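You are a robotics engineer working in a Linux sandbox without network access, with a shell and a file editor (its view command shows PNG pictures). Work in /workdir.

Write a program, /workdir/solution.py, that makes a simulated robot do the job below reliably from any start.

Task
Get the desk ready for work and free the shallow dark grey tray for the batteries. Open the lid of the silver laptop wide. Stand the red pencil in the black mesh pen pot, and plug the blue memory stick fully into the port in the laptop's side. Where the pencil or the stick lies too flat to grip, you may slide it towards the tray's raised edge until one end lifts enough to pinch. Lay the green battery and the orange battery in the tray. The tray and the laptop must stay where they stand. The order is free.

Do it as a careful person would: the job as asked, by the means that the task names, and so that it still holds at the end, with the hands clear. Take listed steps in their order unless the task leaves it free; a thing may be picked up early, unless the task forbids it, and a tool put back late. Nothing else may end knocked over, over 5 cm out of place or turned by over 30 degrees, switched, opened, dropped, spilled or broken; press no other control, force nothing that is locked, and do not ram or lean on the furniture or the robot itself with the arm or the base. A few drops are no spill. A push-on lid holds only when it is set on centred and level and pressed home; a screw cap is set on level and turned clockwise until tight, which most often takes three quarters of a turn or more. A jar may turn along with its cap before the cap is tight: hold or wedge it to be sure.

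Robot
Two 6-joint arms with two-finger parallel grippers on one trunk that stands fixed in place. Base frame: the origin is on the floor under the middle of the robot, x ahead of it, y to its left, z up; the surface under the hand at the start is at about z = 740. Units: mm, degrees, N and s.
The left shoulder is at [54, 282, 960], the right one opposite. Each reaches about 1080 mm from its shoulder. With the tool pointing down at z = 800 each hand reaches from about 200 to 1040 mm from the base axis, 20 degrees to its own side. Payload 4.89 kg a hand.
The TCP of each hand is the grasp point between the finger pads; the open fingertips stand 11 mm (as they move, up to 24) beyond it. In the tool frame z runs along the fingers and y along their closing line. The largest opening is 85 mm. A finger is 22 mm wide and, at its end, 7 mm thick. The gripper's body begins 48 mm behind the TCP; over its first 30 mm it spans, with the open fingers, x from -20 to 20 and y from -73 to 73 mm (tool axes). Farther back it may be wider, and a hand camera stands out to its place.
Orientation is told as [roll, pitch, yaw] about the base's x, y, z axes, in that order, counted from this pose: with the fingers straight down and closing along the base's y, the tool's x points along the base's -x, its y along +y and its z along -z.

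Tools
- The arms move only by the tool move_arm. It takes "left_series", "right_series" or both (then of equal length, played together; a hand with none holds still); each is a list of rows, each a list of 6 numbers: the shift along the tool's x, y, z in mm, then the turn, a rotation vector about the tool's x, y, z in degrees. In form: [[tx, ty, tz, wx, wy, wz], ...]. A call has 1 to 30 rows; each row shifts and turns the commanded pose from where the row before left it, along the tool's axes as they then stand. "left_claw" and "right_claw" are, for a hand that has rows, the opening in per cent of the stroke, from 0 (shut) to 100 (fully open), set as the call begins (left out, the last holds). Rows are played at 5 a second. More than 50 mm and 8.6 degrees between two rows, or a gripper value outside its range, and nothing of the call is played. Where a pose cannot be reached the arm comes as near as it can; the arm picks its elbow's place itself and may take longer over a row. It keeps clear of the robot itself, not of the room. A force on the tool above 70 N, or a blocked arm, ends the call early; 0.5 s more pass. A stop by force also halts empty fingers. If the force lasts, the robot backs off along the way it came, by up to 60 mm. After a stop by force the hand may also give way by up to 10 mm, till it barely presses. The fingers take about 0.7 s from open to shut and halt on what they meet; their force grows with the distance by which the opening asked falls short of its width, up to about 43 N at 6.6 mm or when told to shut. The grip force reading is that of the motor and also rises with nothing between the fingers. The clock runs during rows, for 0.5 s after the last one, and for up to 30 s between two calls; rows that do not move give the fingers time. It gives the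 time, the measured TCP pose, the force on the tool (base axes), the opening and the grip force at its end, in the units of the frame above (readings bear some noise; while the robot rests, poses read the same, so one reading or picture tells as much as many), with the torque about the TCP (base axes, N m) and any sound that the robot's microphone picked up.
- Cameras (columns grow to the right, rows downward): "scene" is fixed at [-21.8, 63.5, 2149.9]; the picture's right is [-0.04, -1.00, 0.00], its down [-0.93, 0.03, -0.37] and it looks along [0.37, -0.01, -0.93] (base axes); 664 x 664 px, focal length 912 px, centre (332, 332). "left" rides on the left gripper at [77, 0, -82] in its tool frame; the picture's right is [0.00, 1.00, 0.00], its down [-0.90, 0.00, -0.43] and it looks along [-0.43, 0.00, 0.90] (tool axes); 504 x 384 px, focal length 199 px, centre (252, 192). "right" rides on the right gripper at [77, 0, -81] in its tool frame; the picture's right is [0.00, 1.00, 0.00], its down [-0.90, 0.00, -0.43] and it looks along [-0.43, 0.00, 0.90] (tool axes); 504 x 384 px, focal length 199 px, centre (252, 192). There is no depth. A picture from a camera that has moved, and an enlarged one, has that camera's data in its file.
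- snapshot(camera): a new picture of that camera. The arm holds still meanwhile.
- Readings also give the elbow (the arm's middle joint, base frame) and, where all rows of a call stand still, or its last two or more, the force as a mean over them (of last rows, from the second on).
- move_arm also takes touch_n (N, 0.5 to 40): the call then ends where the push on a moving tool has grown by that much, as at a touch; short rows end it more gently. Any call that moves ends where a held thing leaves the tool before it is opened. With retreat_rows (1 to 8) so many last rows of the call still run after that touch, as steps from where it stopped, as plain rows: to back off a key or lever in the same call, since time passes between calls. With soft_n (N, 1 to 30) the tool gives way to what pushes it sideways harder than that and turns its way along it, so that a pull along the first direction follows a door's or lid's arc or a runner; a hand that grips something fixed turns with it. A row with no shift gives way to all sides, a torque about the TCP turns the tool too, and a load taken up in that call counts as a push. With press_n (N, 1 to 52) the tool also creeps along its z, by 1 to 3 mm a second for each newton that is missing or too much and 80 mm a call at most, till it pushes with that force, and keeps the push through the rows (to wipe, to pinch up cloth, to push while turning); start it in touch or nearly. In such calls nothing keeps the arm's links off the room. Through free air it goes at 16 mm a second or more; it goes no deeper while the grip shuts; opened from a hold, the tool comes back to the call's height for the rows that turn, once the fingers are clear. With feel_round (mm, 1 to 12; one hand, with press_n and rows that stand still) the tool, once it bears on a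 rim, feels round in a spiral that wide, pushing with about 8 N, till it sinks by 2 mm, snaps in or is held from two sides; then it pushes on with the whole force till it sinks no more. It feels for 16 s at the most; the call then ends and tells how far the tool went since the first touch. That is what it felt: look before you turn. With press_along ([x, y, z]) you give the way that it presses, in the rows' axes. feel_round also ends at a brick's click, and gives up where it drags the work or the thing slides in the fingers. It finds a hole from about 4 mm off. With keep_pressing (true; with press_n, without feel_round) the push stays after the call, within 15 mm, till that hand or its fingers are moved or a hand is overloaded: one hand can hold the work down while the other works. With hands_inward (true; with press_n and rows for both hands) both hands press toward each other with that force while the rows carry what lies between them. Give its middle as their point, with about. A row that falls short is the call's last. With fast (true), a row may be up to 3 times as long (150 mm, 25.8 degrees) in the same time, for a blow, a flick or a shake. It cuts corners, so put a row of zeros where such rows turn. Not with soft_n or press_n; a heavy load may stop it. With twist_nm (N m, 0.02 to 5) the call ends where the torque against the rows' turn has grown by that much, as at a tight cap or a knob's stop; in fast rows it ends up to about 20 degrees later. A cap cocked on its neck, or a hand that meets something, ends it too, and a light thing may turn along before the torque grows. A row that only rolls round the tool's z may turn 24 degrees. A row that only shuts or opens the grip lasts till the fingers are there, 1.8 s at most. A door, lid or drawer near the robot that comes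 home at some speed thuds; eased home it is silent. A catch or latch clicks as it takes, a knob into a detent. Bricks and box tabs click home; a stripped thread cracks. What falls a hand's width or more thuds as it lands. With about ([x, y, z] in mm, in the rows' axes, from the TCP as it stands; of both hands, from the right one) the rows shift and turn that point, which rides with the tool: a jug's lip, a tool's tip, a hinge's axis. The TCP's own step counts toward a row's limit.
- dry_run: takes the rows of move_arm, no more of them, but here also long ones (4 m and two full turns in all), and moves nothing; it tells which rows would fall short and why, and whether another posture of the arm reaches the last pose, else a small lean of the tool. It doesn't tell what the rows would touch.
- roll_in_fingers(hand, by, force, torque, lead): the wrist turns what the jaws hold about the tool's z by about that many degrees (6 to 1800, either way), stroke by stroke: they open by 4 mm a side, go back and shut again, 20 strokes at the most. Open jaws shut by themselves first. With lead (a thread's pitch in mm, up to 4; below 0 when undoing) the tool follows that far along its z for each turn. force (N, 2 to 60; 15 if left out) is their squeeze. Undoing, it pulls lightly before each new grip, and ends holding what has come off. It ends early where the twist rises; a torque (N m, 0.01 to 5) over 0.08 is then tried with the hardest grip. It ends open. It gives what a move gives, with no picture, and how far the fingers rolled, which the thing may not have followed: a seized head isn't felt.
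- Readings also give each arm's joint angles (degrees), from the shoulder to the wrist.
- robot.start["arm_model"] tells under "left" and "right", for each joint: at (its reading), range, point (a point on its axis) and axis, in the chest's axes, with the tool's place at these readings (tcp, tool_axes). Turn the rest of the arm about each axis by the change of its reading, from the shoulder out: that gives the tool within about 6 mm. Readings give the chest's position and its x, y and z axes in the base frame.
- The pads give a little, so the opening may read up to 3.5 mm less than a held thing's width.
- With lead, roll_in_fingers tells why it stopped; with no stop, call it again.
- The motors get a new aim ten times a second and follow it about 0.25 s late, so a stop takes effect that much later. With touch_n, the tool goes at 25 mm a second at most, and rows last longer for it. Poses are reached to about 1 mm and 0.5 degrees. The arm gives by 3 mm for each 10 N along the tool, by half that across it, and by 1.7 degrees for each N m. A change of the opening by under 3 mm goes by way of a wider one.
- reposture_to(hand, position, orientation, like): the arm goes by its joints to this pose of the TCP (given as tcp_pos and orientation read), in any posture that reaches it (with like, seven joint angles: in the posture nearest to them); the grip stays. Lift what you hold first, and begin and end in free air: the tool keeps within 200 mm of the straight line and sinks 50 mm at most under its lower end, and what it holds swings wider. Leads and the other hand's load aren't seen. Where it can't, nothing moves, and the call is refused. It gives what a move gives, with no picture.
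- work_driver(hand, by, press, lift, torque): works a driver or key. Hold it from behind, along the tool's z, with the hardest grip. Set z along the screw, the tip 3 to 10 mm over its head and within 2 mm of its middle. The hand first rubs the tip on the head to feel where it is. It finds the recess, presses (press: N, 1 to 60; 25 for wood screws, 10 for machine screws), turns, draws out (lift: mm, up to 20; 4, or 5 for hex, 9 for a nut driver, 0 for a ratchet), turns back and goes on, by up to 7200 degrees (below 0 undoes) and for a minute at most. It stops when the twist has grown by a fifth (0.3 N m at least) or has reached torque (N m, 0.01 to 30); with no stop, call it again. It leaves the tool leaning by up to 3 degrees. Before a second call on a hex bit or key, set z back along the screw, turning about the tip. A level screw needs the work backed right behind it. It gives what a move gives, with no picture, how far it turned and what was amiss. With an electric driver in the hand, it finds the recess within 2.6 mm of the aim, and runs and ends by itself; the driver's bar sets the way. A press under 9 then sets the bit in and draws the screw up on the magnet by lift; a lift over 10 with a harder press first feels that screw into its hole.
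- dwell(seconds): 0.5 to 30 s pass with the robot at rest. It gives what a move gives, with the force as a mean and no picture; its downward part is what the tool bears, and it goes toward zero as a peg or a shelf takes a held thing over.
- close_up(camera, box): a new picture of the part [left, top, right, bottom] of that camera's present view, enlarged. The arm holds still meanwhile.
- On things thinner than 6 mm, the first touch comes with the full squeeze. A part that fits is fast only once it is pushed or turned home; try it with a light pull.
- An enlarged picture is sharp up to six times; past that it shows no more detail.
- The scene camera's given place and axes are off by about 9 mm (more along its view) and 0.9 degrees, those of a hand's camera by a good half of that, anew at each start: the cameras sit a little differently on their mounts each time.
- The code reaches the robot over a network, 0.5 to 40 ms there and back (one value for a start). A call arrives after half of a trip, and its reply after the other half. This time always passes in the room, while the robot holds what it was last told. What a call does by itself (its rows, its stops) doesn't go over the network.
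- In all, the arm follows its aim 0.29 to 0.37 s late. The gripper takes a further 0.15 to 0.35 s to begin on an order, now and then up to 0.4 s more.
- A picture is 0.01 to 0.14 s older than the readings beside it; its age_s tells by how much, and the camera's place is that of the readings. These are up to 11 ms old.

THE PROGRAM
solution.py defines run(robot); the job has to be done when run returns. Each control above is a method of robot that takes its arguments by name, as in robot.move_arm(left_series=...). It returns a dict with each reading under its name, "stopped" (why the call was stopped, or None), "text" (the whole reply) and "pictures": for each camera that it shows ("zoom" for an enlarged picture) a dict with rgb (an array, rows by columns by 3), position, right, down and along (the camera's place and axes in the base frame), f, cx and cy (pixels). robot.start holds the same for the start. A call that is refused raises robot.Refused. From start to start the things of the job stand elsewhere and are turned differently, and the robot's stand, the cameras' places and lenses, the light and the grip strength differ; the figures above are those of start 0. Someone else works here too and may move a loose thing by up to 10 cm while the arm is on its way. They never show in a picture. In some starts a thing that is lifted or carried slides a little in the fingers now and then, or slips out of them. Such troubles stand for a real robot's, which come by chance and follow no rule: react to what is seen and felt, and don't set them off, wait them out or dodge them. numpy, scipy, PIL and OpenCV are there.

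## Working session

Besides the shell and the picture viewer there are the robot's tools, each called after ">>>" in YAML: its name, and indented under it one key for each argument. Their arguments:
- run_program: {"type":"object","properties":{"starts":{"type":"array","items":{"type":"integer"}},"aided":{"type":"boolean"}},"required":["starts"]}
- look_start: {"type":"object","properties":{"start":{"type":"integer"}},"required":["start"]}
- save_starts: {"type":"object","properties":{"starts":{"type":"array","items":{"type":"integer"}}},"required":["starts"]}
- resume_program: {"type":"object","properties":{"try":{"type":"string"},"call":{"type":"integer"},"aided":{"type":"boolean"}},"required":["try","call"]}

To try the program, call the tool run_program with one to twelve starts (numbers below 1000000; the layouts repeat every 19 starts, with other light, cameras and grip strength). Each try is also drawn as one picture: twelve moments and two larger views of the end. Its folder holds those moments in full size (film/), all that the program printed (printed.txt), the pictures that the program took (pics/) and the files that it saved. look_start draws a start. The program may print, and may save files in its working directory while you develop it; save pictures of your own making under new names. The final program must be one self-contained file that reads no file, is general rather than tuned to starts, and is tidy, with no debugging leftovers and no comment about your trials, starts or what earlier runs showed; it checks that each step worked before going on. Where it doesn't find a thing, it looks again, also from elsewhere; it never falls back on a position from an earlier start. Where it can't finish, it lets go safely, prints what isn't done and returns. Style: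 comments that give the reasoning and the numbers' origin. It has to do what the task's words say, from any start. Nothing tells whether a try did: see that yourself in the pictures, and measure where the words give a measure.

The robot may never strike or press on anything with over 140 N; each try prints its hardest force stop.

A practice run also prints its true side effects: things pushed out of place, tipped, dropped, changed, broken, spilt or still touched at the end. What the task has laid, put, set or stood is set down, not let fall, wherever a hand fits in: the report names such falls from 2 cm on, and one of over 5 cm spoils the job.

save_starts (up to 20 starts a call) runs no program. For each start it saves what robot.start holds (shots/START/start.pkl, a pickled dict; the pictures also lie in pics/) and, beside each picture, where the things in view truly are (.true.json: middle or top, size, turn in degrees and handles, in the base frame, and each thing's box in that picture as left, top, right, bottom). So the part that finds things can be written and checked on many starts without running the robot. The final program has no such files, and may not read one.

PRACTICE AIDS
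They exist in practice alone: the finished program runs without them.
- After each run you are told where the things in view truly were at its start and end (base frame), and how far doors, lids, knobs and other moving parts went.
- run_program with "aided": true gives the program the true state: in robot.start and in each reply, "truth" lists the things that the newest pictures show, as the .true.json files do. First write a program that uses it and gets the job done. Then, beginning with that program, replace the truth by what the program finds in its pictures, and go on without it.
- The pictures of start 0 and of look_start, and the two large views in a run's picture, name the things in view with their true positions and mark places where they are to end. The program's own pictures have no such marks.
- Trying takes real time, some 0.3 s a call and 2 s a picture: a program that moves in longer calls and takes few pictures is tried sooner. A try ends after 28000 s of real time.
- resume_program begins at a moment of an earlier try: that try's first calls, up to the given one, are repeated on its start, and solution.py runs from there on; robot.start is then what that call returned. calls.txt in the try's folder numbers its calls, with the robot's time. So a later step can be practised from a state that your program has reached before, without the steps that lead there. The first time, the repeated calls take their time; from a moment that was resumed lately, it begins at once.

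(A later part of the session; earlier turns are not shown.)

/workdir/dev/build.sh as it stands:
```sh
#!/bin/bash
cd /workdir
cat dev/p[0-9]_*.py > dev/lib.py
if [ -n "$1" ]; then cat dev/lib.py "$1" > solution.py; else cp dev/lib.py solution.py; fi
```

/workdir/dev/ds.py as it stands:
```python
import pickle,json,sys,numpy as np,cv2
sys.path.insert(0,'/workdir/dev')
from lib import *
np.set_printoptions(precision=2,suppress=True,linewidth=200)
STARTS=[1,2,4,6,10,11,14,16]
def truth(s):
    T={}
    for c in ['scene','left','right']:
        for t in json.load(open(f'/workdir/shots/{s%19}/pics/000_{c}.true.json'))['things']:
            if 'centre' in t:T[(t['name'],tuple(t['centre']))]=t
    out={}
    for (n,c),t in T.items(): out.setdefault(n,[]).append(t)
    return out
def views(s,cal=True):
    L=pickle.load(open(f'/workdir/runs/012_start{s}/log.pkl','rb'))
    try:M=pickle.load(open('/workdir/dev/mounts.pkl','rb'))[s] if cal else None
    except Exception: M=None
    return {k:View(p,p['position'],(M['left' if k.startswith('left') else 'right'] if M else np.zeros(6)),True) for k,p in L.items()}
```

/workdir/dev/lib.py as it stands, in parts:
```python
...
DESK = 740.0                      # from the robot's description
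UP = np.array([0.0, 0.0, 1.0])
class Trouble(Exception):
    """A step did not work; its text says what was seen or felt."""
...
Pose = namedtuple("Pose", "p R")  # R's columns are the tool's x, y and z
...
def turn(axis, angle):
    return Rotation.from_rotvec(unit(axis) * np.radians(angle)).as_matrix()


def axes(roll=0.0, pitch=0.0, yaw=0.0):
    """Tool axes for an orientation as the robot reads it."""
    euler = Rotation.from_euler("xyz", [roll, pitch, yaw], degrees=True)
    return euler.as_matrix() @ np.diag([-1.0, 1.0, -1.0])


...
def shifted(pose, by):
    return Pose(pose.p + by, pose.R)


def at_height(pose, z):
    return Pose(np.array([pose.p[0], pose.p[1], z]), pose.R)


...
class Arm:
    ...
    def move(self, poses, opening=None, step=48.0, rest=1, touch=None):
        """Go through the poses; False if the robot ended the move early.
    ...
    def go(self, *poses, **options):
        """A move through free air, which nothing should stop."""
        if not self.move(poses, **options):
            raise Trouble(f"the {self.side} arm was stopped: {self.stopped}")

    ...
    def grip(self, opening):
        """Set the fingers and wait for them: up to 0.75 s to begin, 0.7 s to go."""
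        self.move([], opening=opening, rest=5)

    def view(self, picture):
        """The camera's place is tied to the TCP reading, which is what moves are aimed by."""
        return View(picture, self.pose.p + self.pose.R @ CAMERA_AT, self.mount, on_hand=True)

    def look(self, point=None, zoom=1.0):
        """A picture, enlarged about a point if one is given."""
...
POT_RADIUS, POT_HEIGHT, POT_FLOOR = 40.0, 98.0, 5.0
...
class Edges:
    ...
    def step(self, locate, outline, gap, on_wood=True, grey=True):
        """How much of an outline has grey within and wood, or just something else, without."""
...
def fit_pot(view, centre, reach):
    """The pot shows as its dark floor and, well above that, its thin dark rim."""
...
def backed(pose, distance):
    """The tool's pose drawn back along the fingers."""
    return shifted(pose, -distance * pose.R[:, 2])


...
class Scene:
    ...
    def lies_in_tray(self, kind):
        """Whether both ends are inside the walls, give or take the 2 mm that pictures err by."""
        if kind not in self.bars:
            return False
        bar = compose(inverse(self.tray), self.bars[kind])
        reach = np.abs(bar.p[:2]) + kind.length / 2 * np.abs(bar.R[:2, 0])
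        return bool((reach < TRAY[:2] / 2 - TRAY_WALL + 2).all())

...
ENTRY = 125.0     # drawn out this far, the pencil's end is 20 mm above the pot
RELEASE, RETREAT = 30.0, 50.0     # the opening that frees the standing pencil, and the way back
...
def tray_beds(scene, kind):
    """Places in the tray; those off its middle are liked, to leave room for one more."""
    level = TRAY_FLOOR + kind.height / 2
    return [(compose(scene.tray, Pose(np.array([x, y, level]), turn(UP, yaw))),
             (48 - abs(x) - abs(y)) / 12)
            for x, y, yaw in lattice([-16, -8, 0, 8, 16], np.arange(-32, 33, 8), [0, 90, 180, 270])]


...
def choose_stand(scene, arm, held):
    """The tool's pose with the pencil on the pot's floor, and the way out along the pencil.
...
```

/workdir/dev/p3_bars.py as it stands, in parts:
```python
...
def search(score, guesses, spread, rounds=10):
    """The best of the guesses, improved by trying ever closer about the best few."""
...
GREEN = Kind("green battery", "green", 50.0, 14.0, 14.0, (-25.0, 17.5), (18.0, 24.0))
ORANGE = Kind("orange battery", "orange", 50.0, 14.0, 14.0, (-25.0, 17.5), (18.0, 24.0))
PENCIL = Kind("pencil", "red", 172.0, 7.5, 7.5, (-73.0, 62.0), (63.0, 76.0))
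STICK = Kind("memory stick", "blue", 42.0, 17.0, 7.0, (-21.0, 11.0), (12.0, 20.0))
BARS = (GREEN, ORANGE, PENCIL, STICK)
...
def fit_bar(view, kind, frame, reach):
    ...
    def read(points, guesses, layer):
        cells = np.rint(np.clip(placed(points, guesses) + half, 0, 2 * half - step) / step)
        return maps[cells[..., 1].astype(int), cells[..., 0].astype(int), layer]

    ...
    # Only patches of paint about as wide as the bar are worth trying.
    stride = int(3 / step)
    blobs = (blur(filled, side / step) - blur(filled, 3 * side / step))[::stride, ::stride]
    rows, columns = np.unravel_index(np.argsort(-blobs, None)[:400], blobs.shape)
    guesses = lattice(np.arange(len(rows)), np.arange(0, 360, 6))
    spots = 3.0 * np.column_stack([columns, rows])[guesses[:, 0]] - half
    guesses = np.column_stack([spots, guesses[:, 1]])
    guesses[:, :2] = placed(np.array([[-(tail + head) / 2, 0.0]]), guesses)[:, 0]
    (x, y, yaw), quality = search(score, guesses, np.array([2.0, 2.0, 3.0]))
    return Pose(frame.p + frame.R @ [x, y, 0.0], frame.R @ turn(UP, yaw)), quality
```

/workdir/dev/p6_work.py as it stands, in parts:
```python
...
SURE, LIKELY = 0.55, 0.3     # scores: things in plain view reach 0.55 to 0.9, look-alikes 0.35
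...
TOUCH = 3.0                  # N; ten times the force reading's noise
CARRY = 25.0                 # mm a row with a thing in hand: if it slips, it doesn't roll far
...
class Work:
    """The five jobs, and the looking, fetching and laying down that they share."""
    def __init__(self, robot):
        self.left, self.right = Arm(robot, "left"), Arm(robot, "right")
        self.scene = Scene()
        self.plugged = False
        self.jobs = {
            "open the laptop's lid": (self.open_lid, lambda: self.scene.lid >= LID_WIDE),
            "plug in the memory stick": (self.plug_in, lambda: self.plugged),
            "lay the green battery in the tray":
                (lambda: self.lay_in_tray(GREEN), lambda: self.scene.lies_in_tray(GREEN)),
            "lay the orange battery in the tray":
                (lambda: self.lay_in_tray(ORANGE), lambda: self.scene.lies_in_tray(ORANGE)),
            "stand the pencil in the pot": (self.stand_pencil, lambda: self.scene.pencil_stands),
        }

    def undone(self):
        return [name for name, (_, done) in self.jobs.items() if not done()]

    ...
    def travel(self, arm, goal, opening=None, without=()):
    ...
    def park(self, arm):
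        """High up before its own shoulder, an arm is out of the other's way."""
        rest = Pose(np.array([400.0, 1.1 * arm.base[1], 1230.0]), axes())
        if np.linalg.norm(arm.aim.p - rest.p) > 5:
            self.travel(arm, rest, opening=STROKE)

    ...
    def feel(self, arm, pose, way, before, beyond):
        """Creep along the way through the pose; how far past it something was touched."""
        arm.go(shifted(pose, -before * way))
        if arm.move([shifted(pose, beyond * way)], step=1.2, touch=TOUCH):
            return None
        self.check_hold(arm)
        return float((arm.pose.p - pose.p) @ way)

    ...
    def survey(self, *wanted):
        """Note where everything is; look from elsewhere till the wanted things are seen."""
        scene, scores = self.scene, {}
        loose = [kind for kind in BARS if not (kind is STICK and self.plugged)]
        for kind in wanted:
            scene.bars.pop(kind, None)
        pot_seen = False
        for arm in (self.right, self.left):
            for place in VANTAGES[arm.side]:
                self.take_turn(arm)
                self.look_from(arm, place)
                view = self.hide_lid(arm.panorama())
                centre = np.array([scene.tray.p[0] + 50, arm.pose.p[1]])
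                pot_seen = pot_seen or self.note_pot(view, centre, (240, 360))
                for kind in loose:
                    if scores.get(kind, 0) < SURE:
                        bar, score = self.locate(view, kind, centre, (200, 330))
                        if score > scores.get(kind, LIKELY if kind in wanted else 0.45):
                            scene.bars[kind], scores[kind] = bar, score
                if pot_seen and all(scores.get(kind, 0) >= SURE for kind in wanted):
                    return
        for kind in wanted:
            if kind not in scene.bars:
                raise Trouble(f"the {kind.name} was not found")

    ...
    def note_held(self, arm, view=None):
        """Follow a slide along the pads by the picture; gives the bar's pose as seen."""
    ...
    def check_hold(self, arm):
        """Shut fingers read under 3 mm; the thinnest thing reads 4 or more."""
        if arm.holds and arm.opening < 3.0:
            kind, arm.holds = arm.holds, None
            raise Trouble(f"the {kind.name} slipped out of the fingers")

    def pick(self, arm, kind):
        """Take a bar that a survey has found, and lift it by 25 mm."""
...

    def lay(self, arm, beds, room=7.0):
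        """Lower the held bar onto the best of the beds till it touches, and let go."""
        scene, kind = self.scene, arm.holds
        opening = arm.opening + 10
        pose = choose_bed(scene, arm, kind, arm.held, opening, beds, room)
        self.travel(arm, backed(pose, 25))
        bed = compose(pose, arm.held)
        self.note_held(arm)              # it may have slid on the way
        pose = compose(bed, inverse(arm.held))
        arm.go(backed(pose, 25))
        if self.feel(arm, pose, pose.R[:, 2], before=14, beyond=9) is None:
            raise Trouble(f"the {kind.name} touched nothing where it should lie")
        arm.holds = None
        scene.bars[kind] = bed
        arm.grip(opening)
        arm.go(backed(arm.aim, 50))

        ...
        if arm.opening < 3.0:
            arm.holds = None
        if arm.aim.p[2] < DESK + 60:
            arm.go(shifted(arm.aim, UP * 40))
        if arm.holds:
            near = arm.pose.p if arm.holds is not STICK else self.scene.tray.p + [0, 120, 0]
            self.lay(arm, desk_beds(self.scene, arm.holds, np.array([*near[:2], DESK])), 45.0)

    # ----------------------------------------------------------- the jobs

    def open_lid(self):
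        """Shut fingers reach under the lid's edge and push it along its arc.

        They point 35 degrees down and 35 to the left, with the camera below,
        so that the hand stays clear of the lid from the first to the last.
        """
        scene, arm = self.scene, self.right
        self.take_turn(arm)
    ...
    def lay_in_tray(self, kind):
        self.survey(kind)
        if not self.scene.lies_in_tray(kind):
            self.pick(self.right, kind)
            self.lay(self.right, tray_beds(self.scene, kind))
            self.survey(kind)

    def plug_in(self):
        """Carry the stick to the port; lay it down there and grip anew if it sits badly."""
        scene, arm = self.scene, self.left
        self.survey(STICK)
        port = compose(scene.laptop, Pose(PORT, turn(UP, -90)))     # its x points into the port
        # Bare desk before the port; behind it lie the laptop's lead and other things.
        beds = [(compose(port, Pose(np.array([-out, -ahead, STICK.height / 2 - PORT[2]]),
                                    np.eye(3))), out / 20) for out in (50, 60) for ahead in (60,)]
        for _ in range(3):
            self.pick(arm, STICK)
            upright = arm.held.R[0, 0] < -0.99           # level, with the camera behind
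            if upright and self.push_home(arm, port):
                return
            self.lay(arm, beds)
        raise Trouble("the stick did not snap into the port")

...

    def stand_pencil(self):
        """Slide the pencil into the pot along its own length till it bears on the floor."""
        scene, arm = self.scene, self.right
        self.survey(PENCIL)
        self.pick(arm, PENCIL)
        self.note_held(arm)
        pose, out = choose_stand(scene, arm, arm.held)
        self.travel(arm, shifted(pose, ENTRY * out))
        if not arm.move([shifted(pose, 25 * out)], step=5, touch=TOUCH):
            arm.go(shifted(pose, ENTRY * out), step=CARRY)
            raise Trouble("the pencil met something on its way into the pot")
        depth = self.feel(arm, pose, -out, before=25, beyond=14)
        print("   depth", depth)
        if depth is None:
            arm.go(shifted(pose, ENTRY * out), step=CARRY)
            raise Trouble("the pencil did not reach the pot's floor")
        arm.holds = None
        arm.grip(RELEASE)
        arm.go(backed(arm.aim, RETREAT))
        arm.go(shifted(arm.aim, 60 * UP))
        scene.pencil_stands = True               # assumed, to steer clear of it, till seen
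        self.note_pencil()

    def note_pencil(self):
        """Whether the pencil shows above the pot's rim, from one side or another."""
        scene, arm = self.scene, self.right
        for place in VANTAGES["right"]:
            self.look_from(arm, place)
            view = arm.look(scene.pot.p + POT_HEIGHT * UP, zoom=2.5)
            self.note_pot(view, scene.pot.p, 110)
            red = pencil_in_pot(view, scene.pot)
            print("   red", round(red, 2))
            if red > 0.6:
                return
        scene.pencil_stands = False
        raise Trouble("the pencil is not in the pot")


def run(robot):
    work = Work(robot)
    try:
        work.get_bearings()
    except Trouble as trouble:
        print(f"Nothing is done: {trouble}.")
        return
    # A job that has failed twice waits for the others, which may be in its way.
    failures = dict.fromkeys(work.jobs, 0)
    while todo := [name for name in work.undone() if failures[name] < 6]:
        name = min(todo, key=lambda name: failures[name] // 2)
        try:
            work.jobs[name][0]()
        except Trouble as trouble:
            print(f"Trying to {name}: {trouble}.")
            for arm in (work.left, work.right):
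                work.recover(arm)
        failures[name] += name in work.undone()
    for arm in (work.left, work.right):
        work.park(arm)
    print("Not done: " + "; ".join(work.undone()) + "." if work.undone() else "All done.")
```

```bash
cd /workdir/dev; python - <<'E'
s=open('p3_bars.py').read()
s=s.replace('''    (x, y, yaw), quality = search(score, guesses, np.array([2.0, 2.0, 3.0]))
    return Pose(frame.p + frame.R @ [x, y, 0.0], frame.R @ turn(UP, yaw)), quality
''','''    (x, y, yaw), quality = search(score, guesses, np.array([2.0, 2.0, 3.0]))
    bar = Pose(frame.p + frame.R @ [x, y, 0.0], frame.R @ turn(UP, yaw))
    if kind.width == kind.height:
        # On a round bar the paint's ends show as arcs, on average pi/4 radii above the axis.
        along, _, above = (view.p - bar.p) @ bar.R
        bar = shifted(bar, bar.R[:, 0] * np.pi / 4 * side * along / above)
    return bar, quality
''')
open('p3_bars.py','w').write(s)

s=open('p6_work.py').read()
s=s.replace('''        """High up before its own shoulder, an arm is out of the other's way."""
        rest = Pose(np.array([400.0, 1.1 * arm.base[1], 1230.0]), axes())
''','''        """High up before its own shoulder, an arm is out of the other's way and can watch it."""
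        rest = Pose(np.array([400.0, 1.1 * arm.base[1], 1230.0]),
                    axes(roll=np.copysign(40, -arm.base[1])))
''')
s=s.replace('''        loose = [kind for kind in BARS if not (kind is STICK and self.plugged)]
''','''        away = [STICK] * self.plugged + [PENCIL] * scene.pencil_stands
        loose = [kind for kind in BARS if kind not in away]
''')
s=s.replace("self.lay(self.right, tray_beds(self.scene, kind))","self.lay(self.right, tray_beds(self.scene, kind), 11.0)")
s=s.replace("def lay(self, arm, beds, room=7.0):","def lay(self, arm, beds, room):")
s=s.replace("            self.lay(arm, beds)\n","            self.lay(arm, beds, 7.0)\n")
a=s.index("    def stand_pencil(self):");b=s.index("    def note_pencil(self):")
s=s[:a]+'''    def stand_pencil(self):
        """Slide the pencil into the pot along its own length till it bears on the floor."""
        scene, arm = self.scene, self.right
        self.survey(PENCIL)
        if scene.pot is None:
            raise Trouble("the pot was not found")
        self.pick(arm, PENCIL)
        self.note_held(arm)
        for _ in range(3):
            pose, out = choose_stand(scene, arm, arm.held)
            entry = shifted(pose, ENTRY * out)
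            self.travel(arm, entry)
            if self.pot_moved():
                continue
            free = arm.move([shifted(pose, 25 * out)], step=5, touch=TOUCH)
            self.check_hold(arm)
            depth = self.feel(arm, pose, -out, before=25, beyond=14) if free else None
            print("   depth", depth)
            if depth is not None and not self.pot_moved():
                break
            arm.go(entry, step=CARRY)
        else:
            raise Trouble("the pencil did not reach the pot's floor")
        arm.holds = None
        arm.grip(RELEASE)
        arm.go(backed(arm.aim, RETREAT))
        arm.go(shifted(arm.aim, 60 * UP))
        scene.pencil_stands = True               # assumed, to steer clear of it, till seen
        self.note_pencil()

    def pot_moved(self):
        """The parked left hand watches the pot, which the right one cannot see past itself."""
        known = self.scene.pot
        pot, score = fit_pot(self.left.look(known.p + UP * POT_HEIGHT / 2, zoom=3.0), known.p, 110)
        if score >= SURE and np.linalg.norm(pot.p - known.p) > 12:     # it errs by 5 mm from there
            self.scene.pot = pot
        return self.scene.pot is not known

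'''+s[b:]
a=s.index("def run(robot):")
s=s[:a].rstrip()+'''

    def review(self):
        """A last look at what might have been disturbed since it was put in place."""
        self.survey(*(kind for kind in (GREEN, ORANGE) if self.scene.lies_in_tray(kind)))
        if self.scene.pencil_stands:
            self.note_pencil()

    def attempt(self, name, step):
        """Whether the step went through; after trouble, the hands are made free again."""
        try:
            step()
            return True
        except self.troubles as trouble:
            print(f"Trying to {name}: {trouble}.")
        for arm in (self.left, self.right):
            for remedy in (self.recover, self.recover, self.let_go):
                try:
                    remedy(arm)
                    break
                except self.troubles as trouble:
                    print(f"Trying to free the {arm.side} hand: {trouble}.")
        return False


def run(robot):
    work = Work(robot)
    if any(work.attempt("get my bearings", work.get_bearings) for _ in range(2)):
        # A job that has failed twice waits for the others, which may be in its way.
        failures = dict.fromkeys(work.jobs, 0)
        while todo := [name for name in work.undone() if failures[name] < 6]:
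            name = min(todo, key=lambda name: failures[name] // 2)
            work.attempt(name, work.jobs[name][0])
            failures[name] += 1
            if not work.undone():
                work.attempt("review the work", work.review)
    for arm in (work.left, work.right):
        work.attempt("draw back", lambda: work.park(arm))
    print("Not done: " + "; ".join(work.undone()) + "." if work.undone() else "All done.")
'''
s=s.replace('''        self.plugged = False
        self.jobs''','''        self.troubles = (Trouble, robot.Refused)
        self.plugged = False
        self.jobs''')
s=s.replace('''    # ----------------------------------------------------------- the jobs
''','''    def let_go(self, arm):
        """The last resort: straight down till the thing bears on something, and open."""
        if arm.holds:
            arm.move([at_height(arm.aim, DESK)], step=5, touch=TOUCH)
            arm.holds = None
            arm.grip(arm.opening + 15)
            arm.go(shifted(arm.aim, UP * 60))

    # ----------------------------------------------------------- the jobs
''')
open('p6_work.py','w').write(s)
E
./build.sh dev/hook.py; python -c "import lib"
```

```text
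(no output)
```

>>> run_program:
  starts: [1,2,3,4,5,6]

```text
start 1: the program ran to its end; ended at 441 s after 175 calls; force stops 0; side effects: none; picture: runs/015_start1/film.png
truly, at the start (base frame, mm): laptop lid middle [440.0, 305.0, 805.0], turned to 24.4 degrees (shut 0.0, open 130.0); pencil middle [438.0, -10.0, 744.0], turned -84.0 degrees; pen pot middle [537.0, -299.0, 789.0], turned -149.0 degrees; memory stick middle [390.0, -71.0, 747.0], turned 90.0 degrees; laptop middle [428.0, 304.0, 746.0], turned 8.0 degrees; rechargeable battery middle [308.0, -15.0, 747.0], turned 27.0 degrees; battery tray top [390.0, -50.0, 744.0], turned -90.0 degrees; rechargeable battery middle [551.0, -210.0, 747.0], turned 69.0 degrees; curved monitor middle [715.0, -71.0, 1043.0], turned to 0.0 degrees (shut -3.0, open 14.0); monitor stand middle [733.0, -68.0, 925.0], turned -89.0 degrees; interface output knob middle [725.0, 212.0, 791.0], turned to 170.0 degrees (shut 0.0, open 270.0); interface gain knob middle [671.0, 261.0, 760.0], turned to 0.0 degrees (shut 0.0, open 270.0); battery tray middle [390.0, -50.0, 744.0], turned -90.0 degrees
truly, at the end (base frame, mm): laptop lid middle [597.0, 316.0, 864.0], turned to 111.9 degrees (shut 0.0, open 130.0); pencil middle [550.0, -292.0, 814.0], turned -150.0 degrees; pen pot middle [537.0, -299.0, 789.0], turned -149.0 degrees; memory stick middle [455.0, 506.0, 746.0], turned -168.0 degrees; laptop middle [428.0, 304.0, 746.0], turned 5.0 degrees; rechargeable battery middle [388.0, -64.0, 751.0], turned -1.0 degrees; battery tray top [390.0, -50.0, 744.0], turned -90.0 degrees; rechargeable battery middle [404.0, -65.0, 751.0], turned -2.0 degrees
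truly, parts that move: laptop lid turns from 0 (shut) to 130 (open) degrees: 24.4 at the start, 24.4 to 111.9 on the way, 111.9 at the end; curved monitor turns from -3 (shut) to 14 (open) degrees: 0 at the start, 0 to 0 on the way, 0 at the end; interface output knob turns from 0 (shut) to 270 (open) degrees: 170 at the start, 170 to 170 on the way, 170 at the end; interface gain knob turns from 0 (shut) to 270 (open) degrees: 0 at the start, 0 to 0 on the way, 0 at the end; laptop trackpad slides from 0 (shut) to 1 (open) mm: -0 at the start, -0 to -0 on the way, -0 at the end; laptop enter key slides from 0 (shut) to 1 (open) mm: -0 at the start, -0 to -0 on the way, -0 at the end; phantom power switch slides from 0 (shut) to 12 (open) mm: -0 at the start, -0 to -0 on the way, -0 at the end; interface line knob turns from 0 (shut) to 270 (open) degrees: 100 at the start, 100 to 100 on the way, 100 at the end
Trying to open the laptop's lid: the right arm could not reach a pose.
Trying to plug in the memory stick: the memory stick is no longer where it was seen.
   port [ 0.9 -2.3  0. ] bias 0.3 slid [-3. -0.  0.] c 1.9
   port [0.3 0.3 0. ] bias 0.4 slid [-0.  0.  0.] c 1.93
   232.8 left ['plug_in', 'push_home']  ['heard: snap']
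   push 0.0 [1.8 0.1 0.2] True
   gap -1.0 0.9
   depth 9.93881858665866
   red 1.0
   red 1.0
All done.
time 441.2

start 2: the program ran to its end; ended at 391 s after 161 calls; force stops 0; side effects: none; picture: runs/015_start2/film.png
truly, at the start (base frame, mm): laptop lid middle [490.0, 205.0, 805.0], turned to 24.4 degrees (shut 0.0, open 130.0); pencil middle [522.0, -301.0, 744.0], turned 6.0 degrees; pen pot middle [562.0, -406.0, 789.0], turned 135.0 degrees; memory stick middle [440.0, -171.0, 747.0], turned 90.0 degrees; laptop middle [478.0, 204.0, 746.0], turned 8.0 degrees; rechargeable battery middle [334.0, -116.0, 747.0], turned -163.0 degrees; battery tray top [440.0, -150.0, 744.0], turned -90.0 degrees; rechargeable battery middle [461.0, -368.0, 747.0], turned 65.0 degrees; curved monitor middle [765.0, -170.0, 1043.0], turned to 0.0 degrees (shut -3.0, open 14.0); laptop trackpad middle [412.0, 200.0, 751.0], slid to -0.0 (shut 0.0, open 1.0)
truly, at the end (base frame, mm): laptop lid middle [648.0, 216.0, 863.0], turned to 112.5 degrees (shut 0.0, open 130.0); pencil middle [559.0, -391.0, 814.0], turned -76.0 degrees; pen pot middle [562.0, -406.0, 789.0], turned 135.0 degrees; memory stick middle [505.0, 406.0, 746.0], turned 0.0 degrees; laptop middle [478.0, 204.0, 746.0], turned 5.0 degrees; rechargeable battery middle [438.0, -174.0, 751.0], turned 180.0 degrees; battery tray top [440.0, -150.0, 744.0], turned -90.0 degrees; rechargeable battery middle [440.0, -120.0, 751.0], turned 90.0 degrees
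truly, parts that move: laptop lid turns from 0 (shut) to 130 (open) degrees: 24.4 at the start, 24.4 to 112.5 on the way, 112.5 at the end; curved monitor turns from -3 (shut) to 14 (open) degrees: 0 at the start, 0 to 0 on the way, 0 at the end; laptop trackpad slides from 0 (shut) to 1 (open) mm: -0 at the start, -0 to -0 on the way, -0 at the end; laptop enter key slides from 0 (shut) to 1 (open) mm: -0 at the start, -0 to -0 on the way, -0 at the end; interface output knob turns from 0 (shut) to 270 (open) degrees: 170 at the start, 170 to 170 on the way, 170 at the end; interface line knob turns from 0 (shut) to 270 (open) degrees: 100 at the start, 100 to 100 on the way, 100 at the end; interface gain knob turns from 0 (shut) to 270 (open) degrees: 0 at the start, 0 to 0 on the way, 0 at the end; recorder erase button slides from 0 (shut) to 2 (open) mm: -0 at the start, -0 to -0 on the way, -0 at the end
   port [-3.4  2.9  0. ] bias -0.0 slid [-1.2 -0.   0. ] c 1.72
   port [ 0.3 -0.2  0. ] bias -0.0 slid [-0.5  0.   0. ] c 1.87
   190.2 left ['plug_in', 'push_home']  ['heard: snap']
   push 0.0 [ 1.  -0.2  0.7] True
   gap -0.2 0.89
   depth -1.0254053073674416
   red 1.0
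   red 1.0
All done.
time 390.9

start 3: the program ran to its end; ended at 788 s after 308 calls; force stops 0; side effects: none; picture: runs/015_start3/film.png
truly, at the start (base frame, mm): laptop lid middle [490.0, 305.0, 805.0], turned to 24.4 degrees (shut 0.0, open 130.0); pencil middle [424.0, 71.0, 744.0], turned 23.0 degrees; pen pot middle [533.0, -308.0, 789.0], turned -65.0 degrees; memory stick middle [440.0, -71.0, 747.0], turned 90.0 degrees; laptop middle [478.0, 304.0, 746.0], turned 8.0 degrees; rechargeable battery middle [361.0, -90.0, 747.0], turned -52.0 degrees; battery tray top [440.0, -50.0, 744.0], turned -90.0 degrees; rechargeable battery middle [369.0, -305.0, 747.0], turned -106.0 degrees; curved monitor middle [765.0, -71.0, 1043.0], turned to 0.0 degrees (shut -3.0, open 14.0); laptop trackpad middle [412.0, 300.0, 751.0], slid to -0.0 (shut 0.0, open 1.0)
truly, at the end (base frame, mm): laptop lid middle [649.0, 316.0, 863.0], turned to 113.1 degrees (shut 0.0, open 130.0); pencil middle [524.0, -294.0, 815.0], turned -81.0 degrees; pen pot middle [533.0, -308.0, 789.0], turned -65.0 degrees; memory stick middle [505.0, 506.0, 746.0], turned -173.0 degrees; laptop middle [478.0, 304.0, 746.0], turned 4.0 degrees; rechargeable battery middle [440.0, -78.0, 751.0], turned 0.0 degrees; battery tray top [440.0, -49.0, 744.0], turned -90.0 degrees; rechargeable battery middle [436.0, -16.0, 751.0], turned 90.0 degrees
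truly, parts that move: laptop lid turns from 0 (shut) to 130 (open) degrees: 24.4 at the start, 24.4 to 113.1 on the way, 113.1 at the end; curved monitor turns from -3 (shut) to 14 (open) degrees: 0 at the start, 0 to 0 on the way, 0 at the end; laptop trackpad slides from 0 (shut) to 1 (open) mm: -0 at the start, -0 to -0 on the way, -0 at the end; laptop enter key slides from 0 (shut) to 1 (open) mm: -0 at the start, -0 to -0 on the way, -0 at the end; interface output knob turns from 0 (shut) to 270 (open) degrees: 170 at the start, 170 to 170 on the way, 170 at the end; interface gain knob turns from 0 (shut) to 270 (open) degrees: 0 at the start, 0 to 0 on the way, 0 at the end; interface line knob turns from 0 (shut) to 270 (open) degrees: 100 at the start, 100 to 100 on the way, 100 at the end; laptop power key slides from 0 (shut) to 1 (open) mm: -0 at the start, -0 to -0 on the way, -0 at the end
   port [-0.9  1.   0. ] bias 0.4 slid [2.2 0.  0. ] c 1.91
   172.5 left ['settle', 'go'] stopped in row 3 (left hand): the held thing left the tool; the commanded pose is now the measured one []
Trying to plug in the memory stick: the left arm was stopped: stopped in row 3 (left hand): the held thing left the tool; the commanded pose is now the measured one.
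   251.0 left ['feel', 'go'] None ['heard: pop']
Trying to plug in the memory stick: a finger came down on something beside the memory stick.
Trying to lay the orange battery in the tray: the orange battery is no longer where it was seen.
Trying to stand the pencil in the pot: the pencil is no longer where it was seen.
   depth -2.598211945015918
   red 1.0
Trying to plug in the memory stick: a finger came down on something beside the memory stick.
Trying to plug in the memory stick: a finger came down on something beside the memory stick.
   port [-0.8  1.   0. ] bias 0.5 slid [-0.  0.  0.] c 1.84
   761.9 left ['plug_in', 'push_home']  ['heard: snap']
   push 0.0 [0.4 0.5 0.7] True
   gap -0.5 0.9
   red 1.0
All done.
time 788.3

start 4: the program ran to its end; ended at 376 s after 156 calls; force stops 0; side effects: none; picture: runs/015_start4/film.png
truly, at the start (base frame, mm): laptop lid middle [440.0, 305.0, 805.0], turned to 24.4 degrees (shut 0.0, open 130.0); pencil middle [340.0, -130.0, 744.0], turned 172.0 degrees; pen pot middle [430.0, -222.0, 789.0], turned 112.0 degrees; memory stick middle [390.0, -71.0, 747.0], turned 90.0 degrees; laptop middle [428.0, 304.0, 746.0], turned 8.0 degrees; rechargeable battery middle [506.0, -100.0, 747.0], turned 151.0 degrees; battery tray top [390.0, -50.0, 744.0], turned -90.0 degrees; rechargeable battery middle [292.0, -310.0, 747.0], turned 28.0 degrees; curved monitor middle [715.0, -71.0, 1043.0], turned to 0.0 degrees (shut -3.0, open 14.0); monitor stand middle [733.0, -68.0, 925.0], turned -89.0 degrees; battery tray middle [390.0, -50.0, 744.0], turned -90.0 degrees
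truly, at the end (base frame, mm): laptop lid middle [597.0, 316.0, 864.0], turned to 112.3 degrees (shut 0.0, open 130.0); pencil middle [429.0, -206.0, 816.0], turned 96.0 degrees; pen pot middle [430.0, -222.0, 789.0], turned 112.0 degrees; memory stick middle [455.0, 506.0, 746.0], turned -162.0 degrees; laptop middle [428.0, 304.0, 746.0], turned 5.0 degrees; rechargeable battery middle [388.0, -69.0, 751.0], turned 179.0 degrees; battery tray top [390.0, -50.0, 744.0], turned -90.0 degrees; rechargeable battery middle [390.0, -14.0, 751.0], turned 89.0 degrees
truly, parts that move: laptop lid turns from 0 (shut) to 130 (open) degrees: 24.4 at the start, 24.4 to 112.3 on the way, 112.3 at the end; curved monitor turns from -3 (shut) to 14 (open) degrees: 0 at the start, 0 to 0 on the way, 0 at the end; laptop trackpad slides from 0 (shut) to 1 (open) mm: -0 at the start, -0 to -0 on the way, -0 at the end; laptop enter key slides from 0 (shut) to 1 (open) mm: -0 at the start, -0 to -0 on the way, -0 at the end; phantom power switch slides from 0 (shut) to 12 (open) mm: -0 at the start, -0 to -0 on the way, -0 at the end; interface line knob turns from 0 (shut) to 270 (open) degrees: 100 at the start, 100 to 100 on the way, 100 at the end; interface output knob turns from 0 (shut) to 270 (open) degrees: 170 at the start, 170 to 170 on the way, 170 at the end; interface gain knob turns from 0 (shut) to 270 (open) degrees: 0 at the start, 0 to 0 on the way, 0 at the end
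Trying to open the laptop's lid: the right arm could not reach a pose.
   port [-1.9 -0.   0. ] bias 1.9 slid [-4.1  0.   0. ] c 1.42
   185.4 left ['plug_in', 'push_home']  ['heard: snap']
   push 0.0 [2.  0.5 0.3] True
   gap -1.1 0.89
   depth 9.976937818409992
   red 1.0
   red 1.0
All done.
time 376.4

start 5: the program ran to its end; ended at 398 s after 167 calls; force stops 0; side effects: none; picture: runs/015_start5/film.png
truly, at the start (base frame, mm): laptop lid middle [540.0, 305.0, 805.0], turned to 24.4 degrees (shut 0.0, open 130.0); pencil middle [422.0, 98.0, 744.0], turned -9.0 degrees; pen pot middle [545.0, -293.0, 789.0], turned 157.0 degrees; memory stick middle [490.0, -71.0, 747.0], turned 90.0 degrees; laptop middle [528.0, 304.0, 746.0], turned 8.0 degrees; rechargeable battery middle [384.0, -230.0, 747.0], turned 120.0 degrees; battery tray top [490.0, -50.0, 744.0], turned -90.0 degrees; rechargeable battery middle [387.0, -110.0, 747.0], turned -136.0 degrees; laptop trackpad middle [462.0, 300.0, 751.0], slid to -0.0 (shut 0.0, open 1.0); curved monitor middle [815.0, -70.0, 1043.0], turned to 0.0 degrees (shut -3.0, open 14.0)
truly, at the end (base frame, mm): laptop lid middle [698.0, 316.0, 863.0], turned to 112.8 degrees (shut 0.0, open 130.0); pencil middle [530.0, -288.0, 815.0], turned -26.0 degrees; pen pot middle [545.0, -293.0, 789.0], turned 157.0 degrees; memory stick middle [555.0, 506.0, 746.0], turned 2.0 degrees; laptop middle [528.0, 304.0, 746.0], turned 5.0 degrees; rechargeable battery middle [494.0, -78.0, 751.0], turned 179.0 degrees; battery tray top [491.0, -50.0, 744.0], turned -90.0 degrees; rechargeable battery middle [489.0, -19.0, 751.0], turned -91.0 degrees
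truly, parts that move: laptop lid turns from 0 (shut) to 130 (open) degrees: 24.4 at the start, 24.4 to 112.8 on the way, 112.8 at the end; laptop trackpad slides from 0 (shut) to 1 (open) mm: -0 at the start, -0 to -0 on the way, -0 at the end; curved monitor turns from -3 (shut) to 14 (open) degrees: 0 at the start, 0 to 0 on the way, 0 at the end; laptop enter key slides from 0 (shut) to 1 (open) mm: -0 at the start, -0 to -0 on the way, -0 at the end; interface line knob turns from 0 (shut) to 270 (open) degrees: 100 at the start, 100 to 100 on the way, 100 at the end; interface output knob turns from 0 (shut) to 270 (open) degrees: 170 at the start, 170 to 170 on the way, 170 at the end; monitor input button slides from 0 (shut) to 2 (open) mm: -0 at the start, -0 to -0 on the way, -0 at the end; interface gain knob turns from 0 (shut) to 270 (open) degrees: 0 at the start, 0 to 0 on the way, 0 at the end
   port [-3.4  9.1  0. ] bias -3.1 slid [-2.8 -0.   0. ] c 0.86
   port [ 0.4 -5.1  0. ] bias -3.0 slid [-0.  0.  0.] c 1.45
   186.0 left ['plug_in', 'push_home']  ['heard: snap']
   push 0.0 [-0.1 -0.2  0.8] True
   gap 0.9 0.9
   depth -6.979722067994173
   red 1.0
   red 1.0
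All done.
time 397.8

start 6: the program ran to its end; ended at 401 s after 168 calls; force stops 0; side effects: none; picture: runs/015_start6/film.png
truly, at the start (base frame, mm): laptop lid middle [490.0, 255.0, 805.0], turned to 24.4 degrees (shut 0.0, open 130.0); pencil middle [459.0, -214.0, 744.0], turned -33.0 degrees; pen pot middle [502.0, -307.0, 789.0], turned -8.0 degrees; memory stick middle [440.0, -121.0, 747.0], turned 90.0 degrees; laptop middle [478.0, 254.0, 746.0], turned 8.0 degrees; rechargeable battery middle [329.0, -318.0, 747.0], turned -148.0 degrees; battery tray top [440.0, -100.0, 744.0], turned -90.0 degrees; rechargeable battery middle [585.0, -232.0, 747.0], turned 40.0 degrees; curved monitor middle [765.0, -121.0, 1043.0], turned to 0.0 degrees (shut -3.0, open 14.0); monitor stand middle [783.0, -118.0, 925.0], turned -89.0 degrees; interface output knob middle [775.0, 162.0, 791.0], turned to 170.0 degrees (shut 0.0, open 270.0); laptop trackpad middle [412.0, 250.0, 751.0], slid to -0.0 (shut 0.0, open 1.0); interface gain knob middle [721.0, 210.0, 760.0], turned to 0.0 degrees (shut 0.0, open 270.0); interface line knob middle [733.0, 166.0, 760.0], turned to 100.0 degrees (shut 0.0, open 270.0)
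truly, at the end (base frame, mm): laptop lid middle [648.0, 266.0, 863.0], turned to 112.8 degrees (shut 0.0, open 130.0); pencil middle [499.0, -292.0, 815.0], turned -77.0 degrees; pen pot middle [502.0, -307.0, 789.0], turned -8.0 degrees; memory stick middle [505.0, 456.0, 746.0], turned -154.0 degrees; laptop middle [478.0, 254.0, 746.0], turned 5.0 degrees; rechargeable battery middle [439.0, -125.0, 751.0], turned -179.0 degrees; battery tray top [441.0, -100.0, 744.0], turned -90.0 degrees; rechargeable battery middle [456.0, -125.0, 751.0], turned 174.0 degrees
truly, parts that move: laptop lid turns from 0 (shut) to 130 (open) degrees: 24.4 at the start, 24.4 to 112.8 on the way, 112.8 at the end; curved monitor turns from -3 (shut) to 14 (open) degrees: 0 at the start, 0 to 0 on the way, 0 at the end; interface output knob turns from 0 (shut) to 270 (open) degrees: 170 at the start, 170 to 170 on the way, 170 at the end; laptop trackpad slides from 0 (shut) to 1 (open) mm: -0 at the start, -0 to -0 on the way, -0 at the end; interface gain knob turns from 0 (shut) to 270 (open) degrees: 0 at the start, 0 to 0 on the way, 0 at the end; interface line knob turns from 0 (shut) to 270 (open) degrees: 100 at the start, 100 to 100 on the way, 100 at the end; laptop enter key slides from 0 (shut) to 1 (open) mm: -0 at the start, -0 to -0 on the way, -0 at the end; recorder erase button slides from 0 (shut) to 2 (open) mm: -0 at the start, -0 to -0 on the way, -0 at the end
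   port [2.4 4.9 0. ] bias -0.6 slid [-0.7  0.   0. ] c 1.89
   port [ 0.1 -0.   0. ] bias -0.7 slid [-0.1  0.   0. ] c 1.79
   push 0.0 [-0.3  0.1  0.2] False
   port [ 0.  -0.3  0. ] bias -0.7 slid [-0.2  0.   0. ] c 1.75
   200.1 left ['plug_in', 'push_home']  ['heard: snap']
   push 1.2 [-0.5 -0.2  0.7] True
   gap -0.0 0.87
   depth 10.813191516853156
   red 1.0
   red 1.0
All done.
time 400.5
```

```bash
cd /workdir/dev; python rl.py 015_start3 | cut -c1-260 | sed -n 5,45p
```

```text
[8] t66 attempt.get_bearings:  mount_error [-1.73  9.25 -6.6   0.98 -0.9   1.84];
[14] t75 get_bearings.note_tray:  tray [442.1 -48.6] -2.1 q0.92;  foot [663.8 -87. ] -1.1 q0.43;
[15] t111 open_lid.note_laptop:  laptop [485.7 301.1] 3.4 lid12.1 q0.31;  laptop [476.  303.1] 3.4 lid115.2 q0.63;
[16] t121 survey.note_pot:  pot [ 525.4 -306.1] 0.0 q0.74;  green  [361.4 -86.  747. ] 37 q0.84;  orange [ 360.7 -298.6  747. ] -22 q0.67;  pencil [430.2  71.8 743.8] -160 q0.86;  memory [441.4 -70.6 743.5] 87 q0.77;
[17] t140 look_closely.note_tray:  tray [439.9 -49.4] 0.1 q0.85;  green  [360.7 -89.8 747. ] 39 q0.85;  orange [374.1  38.1 747. ] 0 q0.00;  pencil [407.6  62.5 743.8] -159 q0.02;  memory [440.1 -70.2 743.5] 92 q0.88;  memory [439.7 -69.6 743.5] 91 q0.89;
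[18] t146 pick.locate:  memory [439.6 -69.5 743.5] 91 q0.82;
[19] t169 push_home.note_held:  memory [502.3 526.9 752.5] -85 q0.86;  fit_port (array([506.15, 484.64, 746.2 ]), 1.9074790477752686);
[20] t184 survey.note_pot:  pot [ 525.5 -306.5] 0.0 q0.72;  green  [361.6 -86.  747. ] 37 q0.82;  orange [ 360.7 -298.9  747. ] -22 q0.65;  pencil [430.2  71.5 743.8] -160 q0.86;  memory [ 258.9 -482.8  743.5] 0 q0.00;
[21] t194 survey.locate:  memory [474.9  20.2 743.5] 0 q0.00;
[22] t198 survey.locate:  memory [ 258.9 -355.   743.5] 0 q0.00;
[23] t204 survey.locate:  memory [ 258.9 -544.4  743.5] 0 q0.00;
[24] t212 survey.locate:  memory [ 258.9 -544.2  743.5] 0 q0.00;
[25] t223 survey.locate:  memory [519.2 527.2 743.5] 88 q0.81;
[26] t230 look_closely.note_tray:  tray [416.  -73.8] -90.0 q0.10;  green  [602.2 427.6 747. ] 0 q0.00;  orange [517.4 618.4 747. ] 169 q0.07;  pencil [618.7 636.6 743.8] 0 q0.00;  memory [517.9 515.7 743.5] -92 q0.74;  memory [518.2 515.9 743.5] -89 q0.75;
[27] t242 look_closely.note_tray:  tray [416.  -73.8] -90.0 q0.10;  green  [376.4 370.8 747. ] 0 q0.00;  orange [376.4 370.8 747. ] 0 q0.00;  pencil [514.7 507.8 743.8] 0 q0.00;  memory [518.3 514.  743.5] -89 q0.90;  memory [518.2 513.8 743.5] -89 q0.90;
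[28] t249 pick.locate:  memory [518.5 513.3 743.5] -88 q0.91;
[29] t264 survey.note_pot:  pot [ 525.2 -305.4] 0.0 q0.72;  green  [361.4 -86.  747. ] 38 q0.83;  orange [ 360.6 -298.4  747. ] -22 q0.66;  pencil [430.5  72.1 743.8] -160 q0.86;  memory [ 258.9 -485.2  743.5] 0 q0.00;
[30] t274 look_closely.note_tray:  tray [443.5 -50.1] -0.7 q0.62;  orange [283.4   6.6 747. ] 0 q0.00;  pencil [410.7  60.5 743.8] -160 q0.32;  memory [468.   13.6 743.5] 0 q0.00;  green  [364.3 -86.8 747. ] 38 q0.85;  green  [364.5 -86.8 747. ] 36 q0.86;
[31] t280 pick.locate:  green  [366.1 -86.4 747. ] 36 q0.84;
[32] t297 lay.note_held:  green  [438.8 -73.8 775.6] 89 q0.79;
[33] t312 survey.note_pot:  pot [ 524.3 -307.2] 0.0 q0.74;  green  [440.7 -78.3 747. ] 88 q0.67;  orange [ 360.5 -299.5  747. ] -22 q0.65;  pencil [430.   70.8 743.8] -160 q0.87;  memory [ 258.9 -486.5  743.5] 0 q0.00;
[34] t319 survey.note_pot:  pot [ 524.3 -306.9] 0.0 q0.71;  green  [440.9 -78.3 747. ] 87 q0.66;  orange [ 360.5 -299.5  747. ] -22 q0.65;  pencil [430.   70.9 743.8] -160 q0.86;  memory [ 258.9 -486.4  743.5] 0 q0.00;
[35] t330 look_closely.note_tray:  tray [416.  -73.8] -90.0 q0.10;  pencil [ 157.6 -512.8  743.8] 0 q0.00;  memory [ 304.9 -312.4  743.5] -93 q0.10;  green  [ 217.  -451.8  747. ] 0 q0.00;  orange [ 373.1 -307.2  747. ] -18 q0.85;  orange [ 372.7 -306.9  747. 
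[36] t339 pick.locate:  orange [ 414.6 -269.2  747. ] 170 q0.58;
[37] t346 survey.note_pot:  pot [ 524.6 -306.7] 0.0 q0.72;  green  [440.7 -78.3 747. ] 88 q0.68;  orange [ 414.2 -265.1  747. ] -22 q0.61;  pencil [430.   70.9 743.8] -160 q0.86;  memory [ 258.9 -491.4  743.5] 0 q0.00;
[38] t358 look_closely.note_tray:  tray [464.5 -49.3] 38.9 q0.10;  pencil [ 441.8 -375.5  743.8] 0 q0.00;  memory [ 270.5 -412.5  743.5] 0 q0.00;  green  [ 267.1 -416.5  747. ] 0 q0.00;  orange [ 425.  -269.8  747. ] -16 q0.85;  orange [ 425.  -269.8  747. ] -
[39] t367 pick.locate:  orange [ 427.  -269.6  747. ] -16 q0.82;
[40] t384 lay.note_held:  orange [439.1 -17.  775.8] -4 q0.72;
[41] t398 survey.note_pot:  pot [ 525.7 -307.2] 0.0 q0.74;  green  [441.1 -78.3 747. ] 87 q0.68;  orange [439.2 -14.9 747. ] -4 q0.78;  pencil [430.6  71.1 743.8] -160 q0.86;  memory [ 258.9 -486.5  743.5] 0 q0.00;
[42] t411 survey.note_pot:  pot [ 524.6 -305.5] 0.0 q0.74;  green  [441.  -78.2 747. ] 87 q0.68;  orange [439.2 -14.8 747. ] -4 q0.78;  pencil [430.6  71.2 743.8] -160 q0.86;  memory [ 258.9 -486.4  743.5] 0 q0.00;
[43] t424 look_closely.note_tray:  tray [440.2 -45.5] -1.8 q0.43;  memory [339.3 -53.3 743.5] 0 q0.00;  green  [441.4 -51.3 747. ] 0 q0.00;  orange [437.4 -13.5 747. ] -4 q0.83;  pencil [438.1  78.6 743.8] 20 q0.67;  pencil [438.2  78.8 743.8] 20 q0.68;
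[44] t430 look_closely.note_tray:  tray [440.3 -48.8] -1.7 q0.62;  memory [248.8 -84.2 743.5] 0 q0.00;  green  [435.9 -74.9 747. ] -109 q0.35;  orange [437.8 -16.2 747. ] -3 q0.86;  pencil [427.9  71.1 743.8] -160 q0.84;  pencil [427.7  71.  743.8] -160 q0.84;
[45] t435 look_closely.note_tray:  tray [440.  -45.4] -2.0 q0.44;  memory [340.5 -53.3 743.5] 0 q0.00;  green  [453.6 -43.8 747. ] 29 q0.01;  orange [436.6 -12.9 747. ] -3 q0.82;  pencil [438.6  79.1 743.8] 20 q0.68;  pencil [438.4  79.3 743.8] 20 q0.69;
[46] t443 pick.locate:  pencil [428.7  71.5 743.8] -160 q0.76;
[47] t449 survey.note_pot:  pot [ 525.  -305.8] 0.0 q0.74;  green  [440.8 -78.1 747. ] 88 q0.67;  orange [439.2 -14.3 747. ] -2 q0.78;  pencil [430.6  71.6 743.8] -160 q0.86;  memory [ 258.9 -482.4  743.5] 0 q0.00;
[48] t457 look_closely.note_tray:  tray [410.9 -14.9] -91.4 q0.44;  memory [341.7 -56.7 743.5] 0 q0.00;  green  [453.4 -47.4 747. ] 21 q0.09;  orange [436.8 -13.2 747. ] -3 q0.82;  pencil [438.3  78.7 743.8] 20 q0.67;  pencil [438.2  78.7 743.8] 20 q0.68;
[49] t464 look_closely.note_tray:  tray [440.1 -50.1] -2.0 q0.62;  memory [245.4 -86.4 743.5] 0 q0.00;  green  [440.  -69.4 747. ] 81 q0.41;  orange [438.4 -16.6 747. ] -4 q0.87;  pencil [427.9  70.7 743.8] -159 q0.82;  pencil [427.7  70.6 743.8] -160 q0.83;
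[50] t470 look_closely.note_tray:  tray [412.2 -14.5] -91.5 q0.46;  memory [337.7 -59.1 743.5] 0 q0.00;  green  [456.8 -51.9 747. ] 7 q0.14;  orange [436.8 -13.6 747. ] -3 q0.88;  pencil [438.6  78.7 743.8] 20 q0.68;  pencil [438.5  78.7 743.8] 20 q0.69;
[51] t477 pick.locate:  pencil [428.8  71.1 743.8] -160 q0.76;
[52] t487 stand_pencil.note_held:  pencil [421.   71.1 768.3] -162 q0.66;
[53] t494 stand_pencil.pot_moved:  pot [ 535.1 -311.1] 0.0 q0.52;
```

```bash
cd /workdir/dev; for s in 1 2 3 4 5 6; do python rl.py 015_start$s | grep -E "mount_error|note_tray:  tray.*foot" | cut -c1-150; done; python rl.py 015_start3 3 8 9 10 11 12 13 >/dev/null
```

```text
[1] t32 attempt.get_bearings:  mount_error [ 0.72 -2.37  1.68  0.87 -1.06  0.83];
[8] t67 attempt.get_bearings:  mount_error [-2.89 -3.22  7.29 -0.3  -0.36 -0.62];
[14] t74 get_bearings.note_tray:  tray [390.5 -49.1] 0.3 q0.94;  foot [616.4 -78.1] 0.6 q0.45;
[1] t31 attempt.get_bearings:  mount_error [ 0.77 -2.42  1.37 -0.45 -0.21 -0.2 ];
[8] t66 attempt.get_bearings:  mount_error [-4.5   1.4   4.86 -0.12  0.11 -0.1 ];
[14] t75 get_bearings.note_tray:  tray [ 441.7 -150.1] -0.0 q0.92;  foot [ 666.7 -180.4] 1.5 q0.46;
[1] t31 attempt.get_bearings:  mount_error [ 0.76  1.89 -1.76 -0.03 -0.51  0.35];
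[8] t66 attempt.get_bearings:  mount_error [-1.73  9.25 -6.6   0.98 -0.9   1.84];
[14] t75 get_bearings.note_tray:  tray [442.1 -48.6] -2.1 q0.92;  foot [663.8 -87. ] -1.1 q0.43;
[1] t31 attempt.get_bearings:  mount_error [ 0.47  4.62 -2.18  0.81 -0.76  0.9 ];
[8] t66 attempt.get_bearings:  mount_error [-3.85 -2.87  1.93 -0.91  1.28 -0.22];
[14] t75 get_bearings.note_tray:  tray [391.7 -45.4] 0.8 q0.86;  foot [620.5 -72. ] 0.9 q0.40;
[1] t32 attempt.get_bearings:  mount_error [-0.94 -2.34 -0.38 -0.56  0.67 -0.42];
[8] t65 attempt.get_bearings:  mount_error [ 2.46  9.23 -7.49  1.01 -0.61  1.28];
[14] t73 get_bearings.note_tray:  tray [491.1 -50.1] -1.1 q0.91;  foot [713.8 -86.5] -0.6 q0.46;
[1] t31 attempt.get_bearings:  mount_error [-4.14  0.79  4.72 -0.42  0.02 -0.84];
[8] t66 attempt.get_bearings:  mount_error [-2.47 -1.36  4.25 -0.22  0.21 -0.08];
[14] t74 get_bearings.note_tray:  tray [440.3 -99.7] 0.3 q0.90;  foot [ 666.  -129.4] 1.5 q0.47;
```

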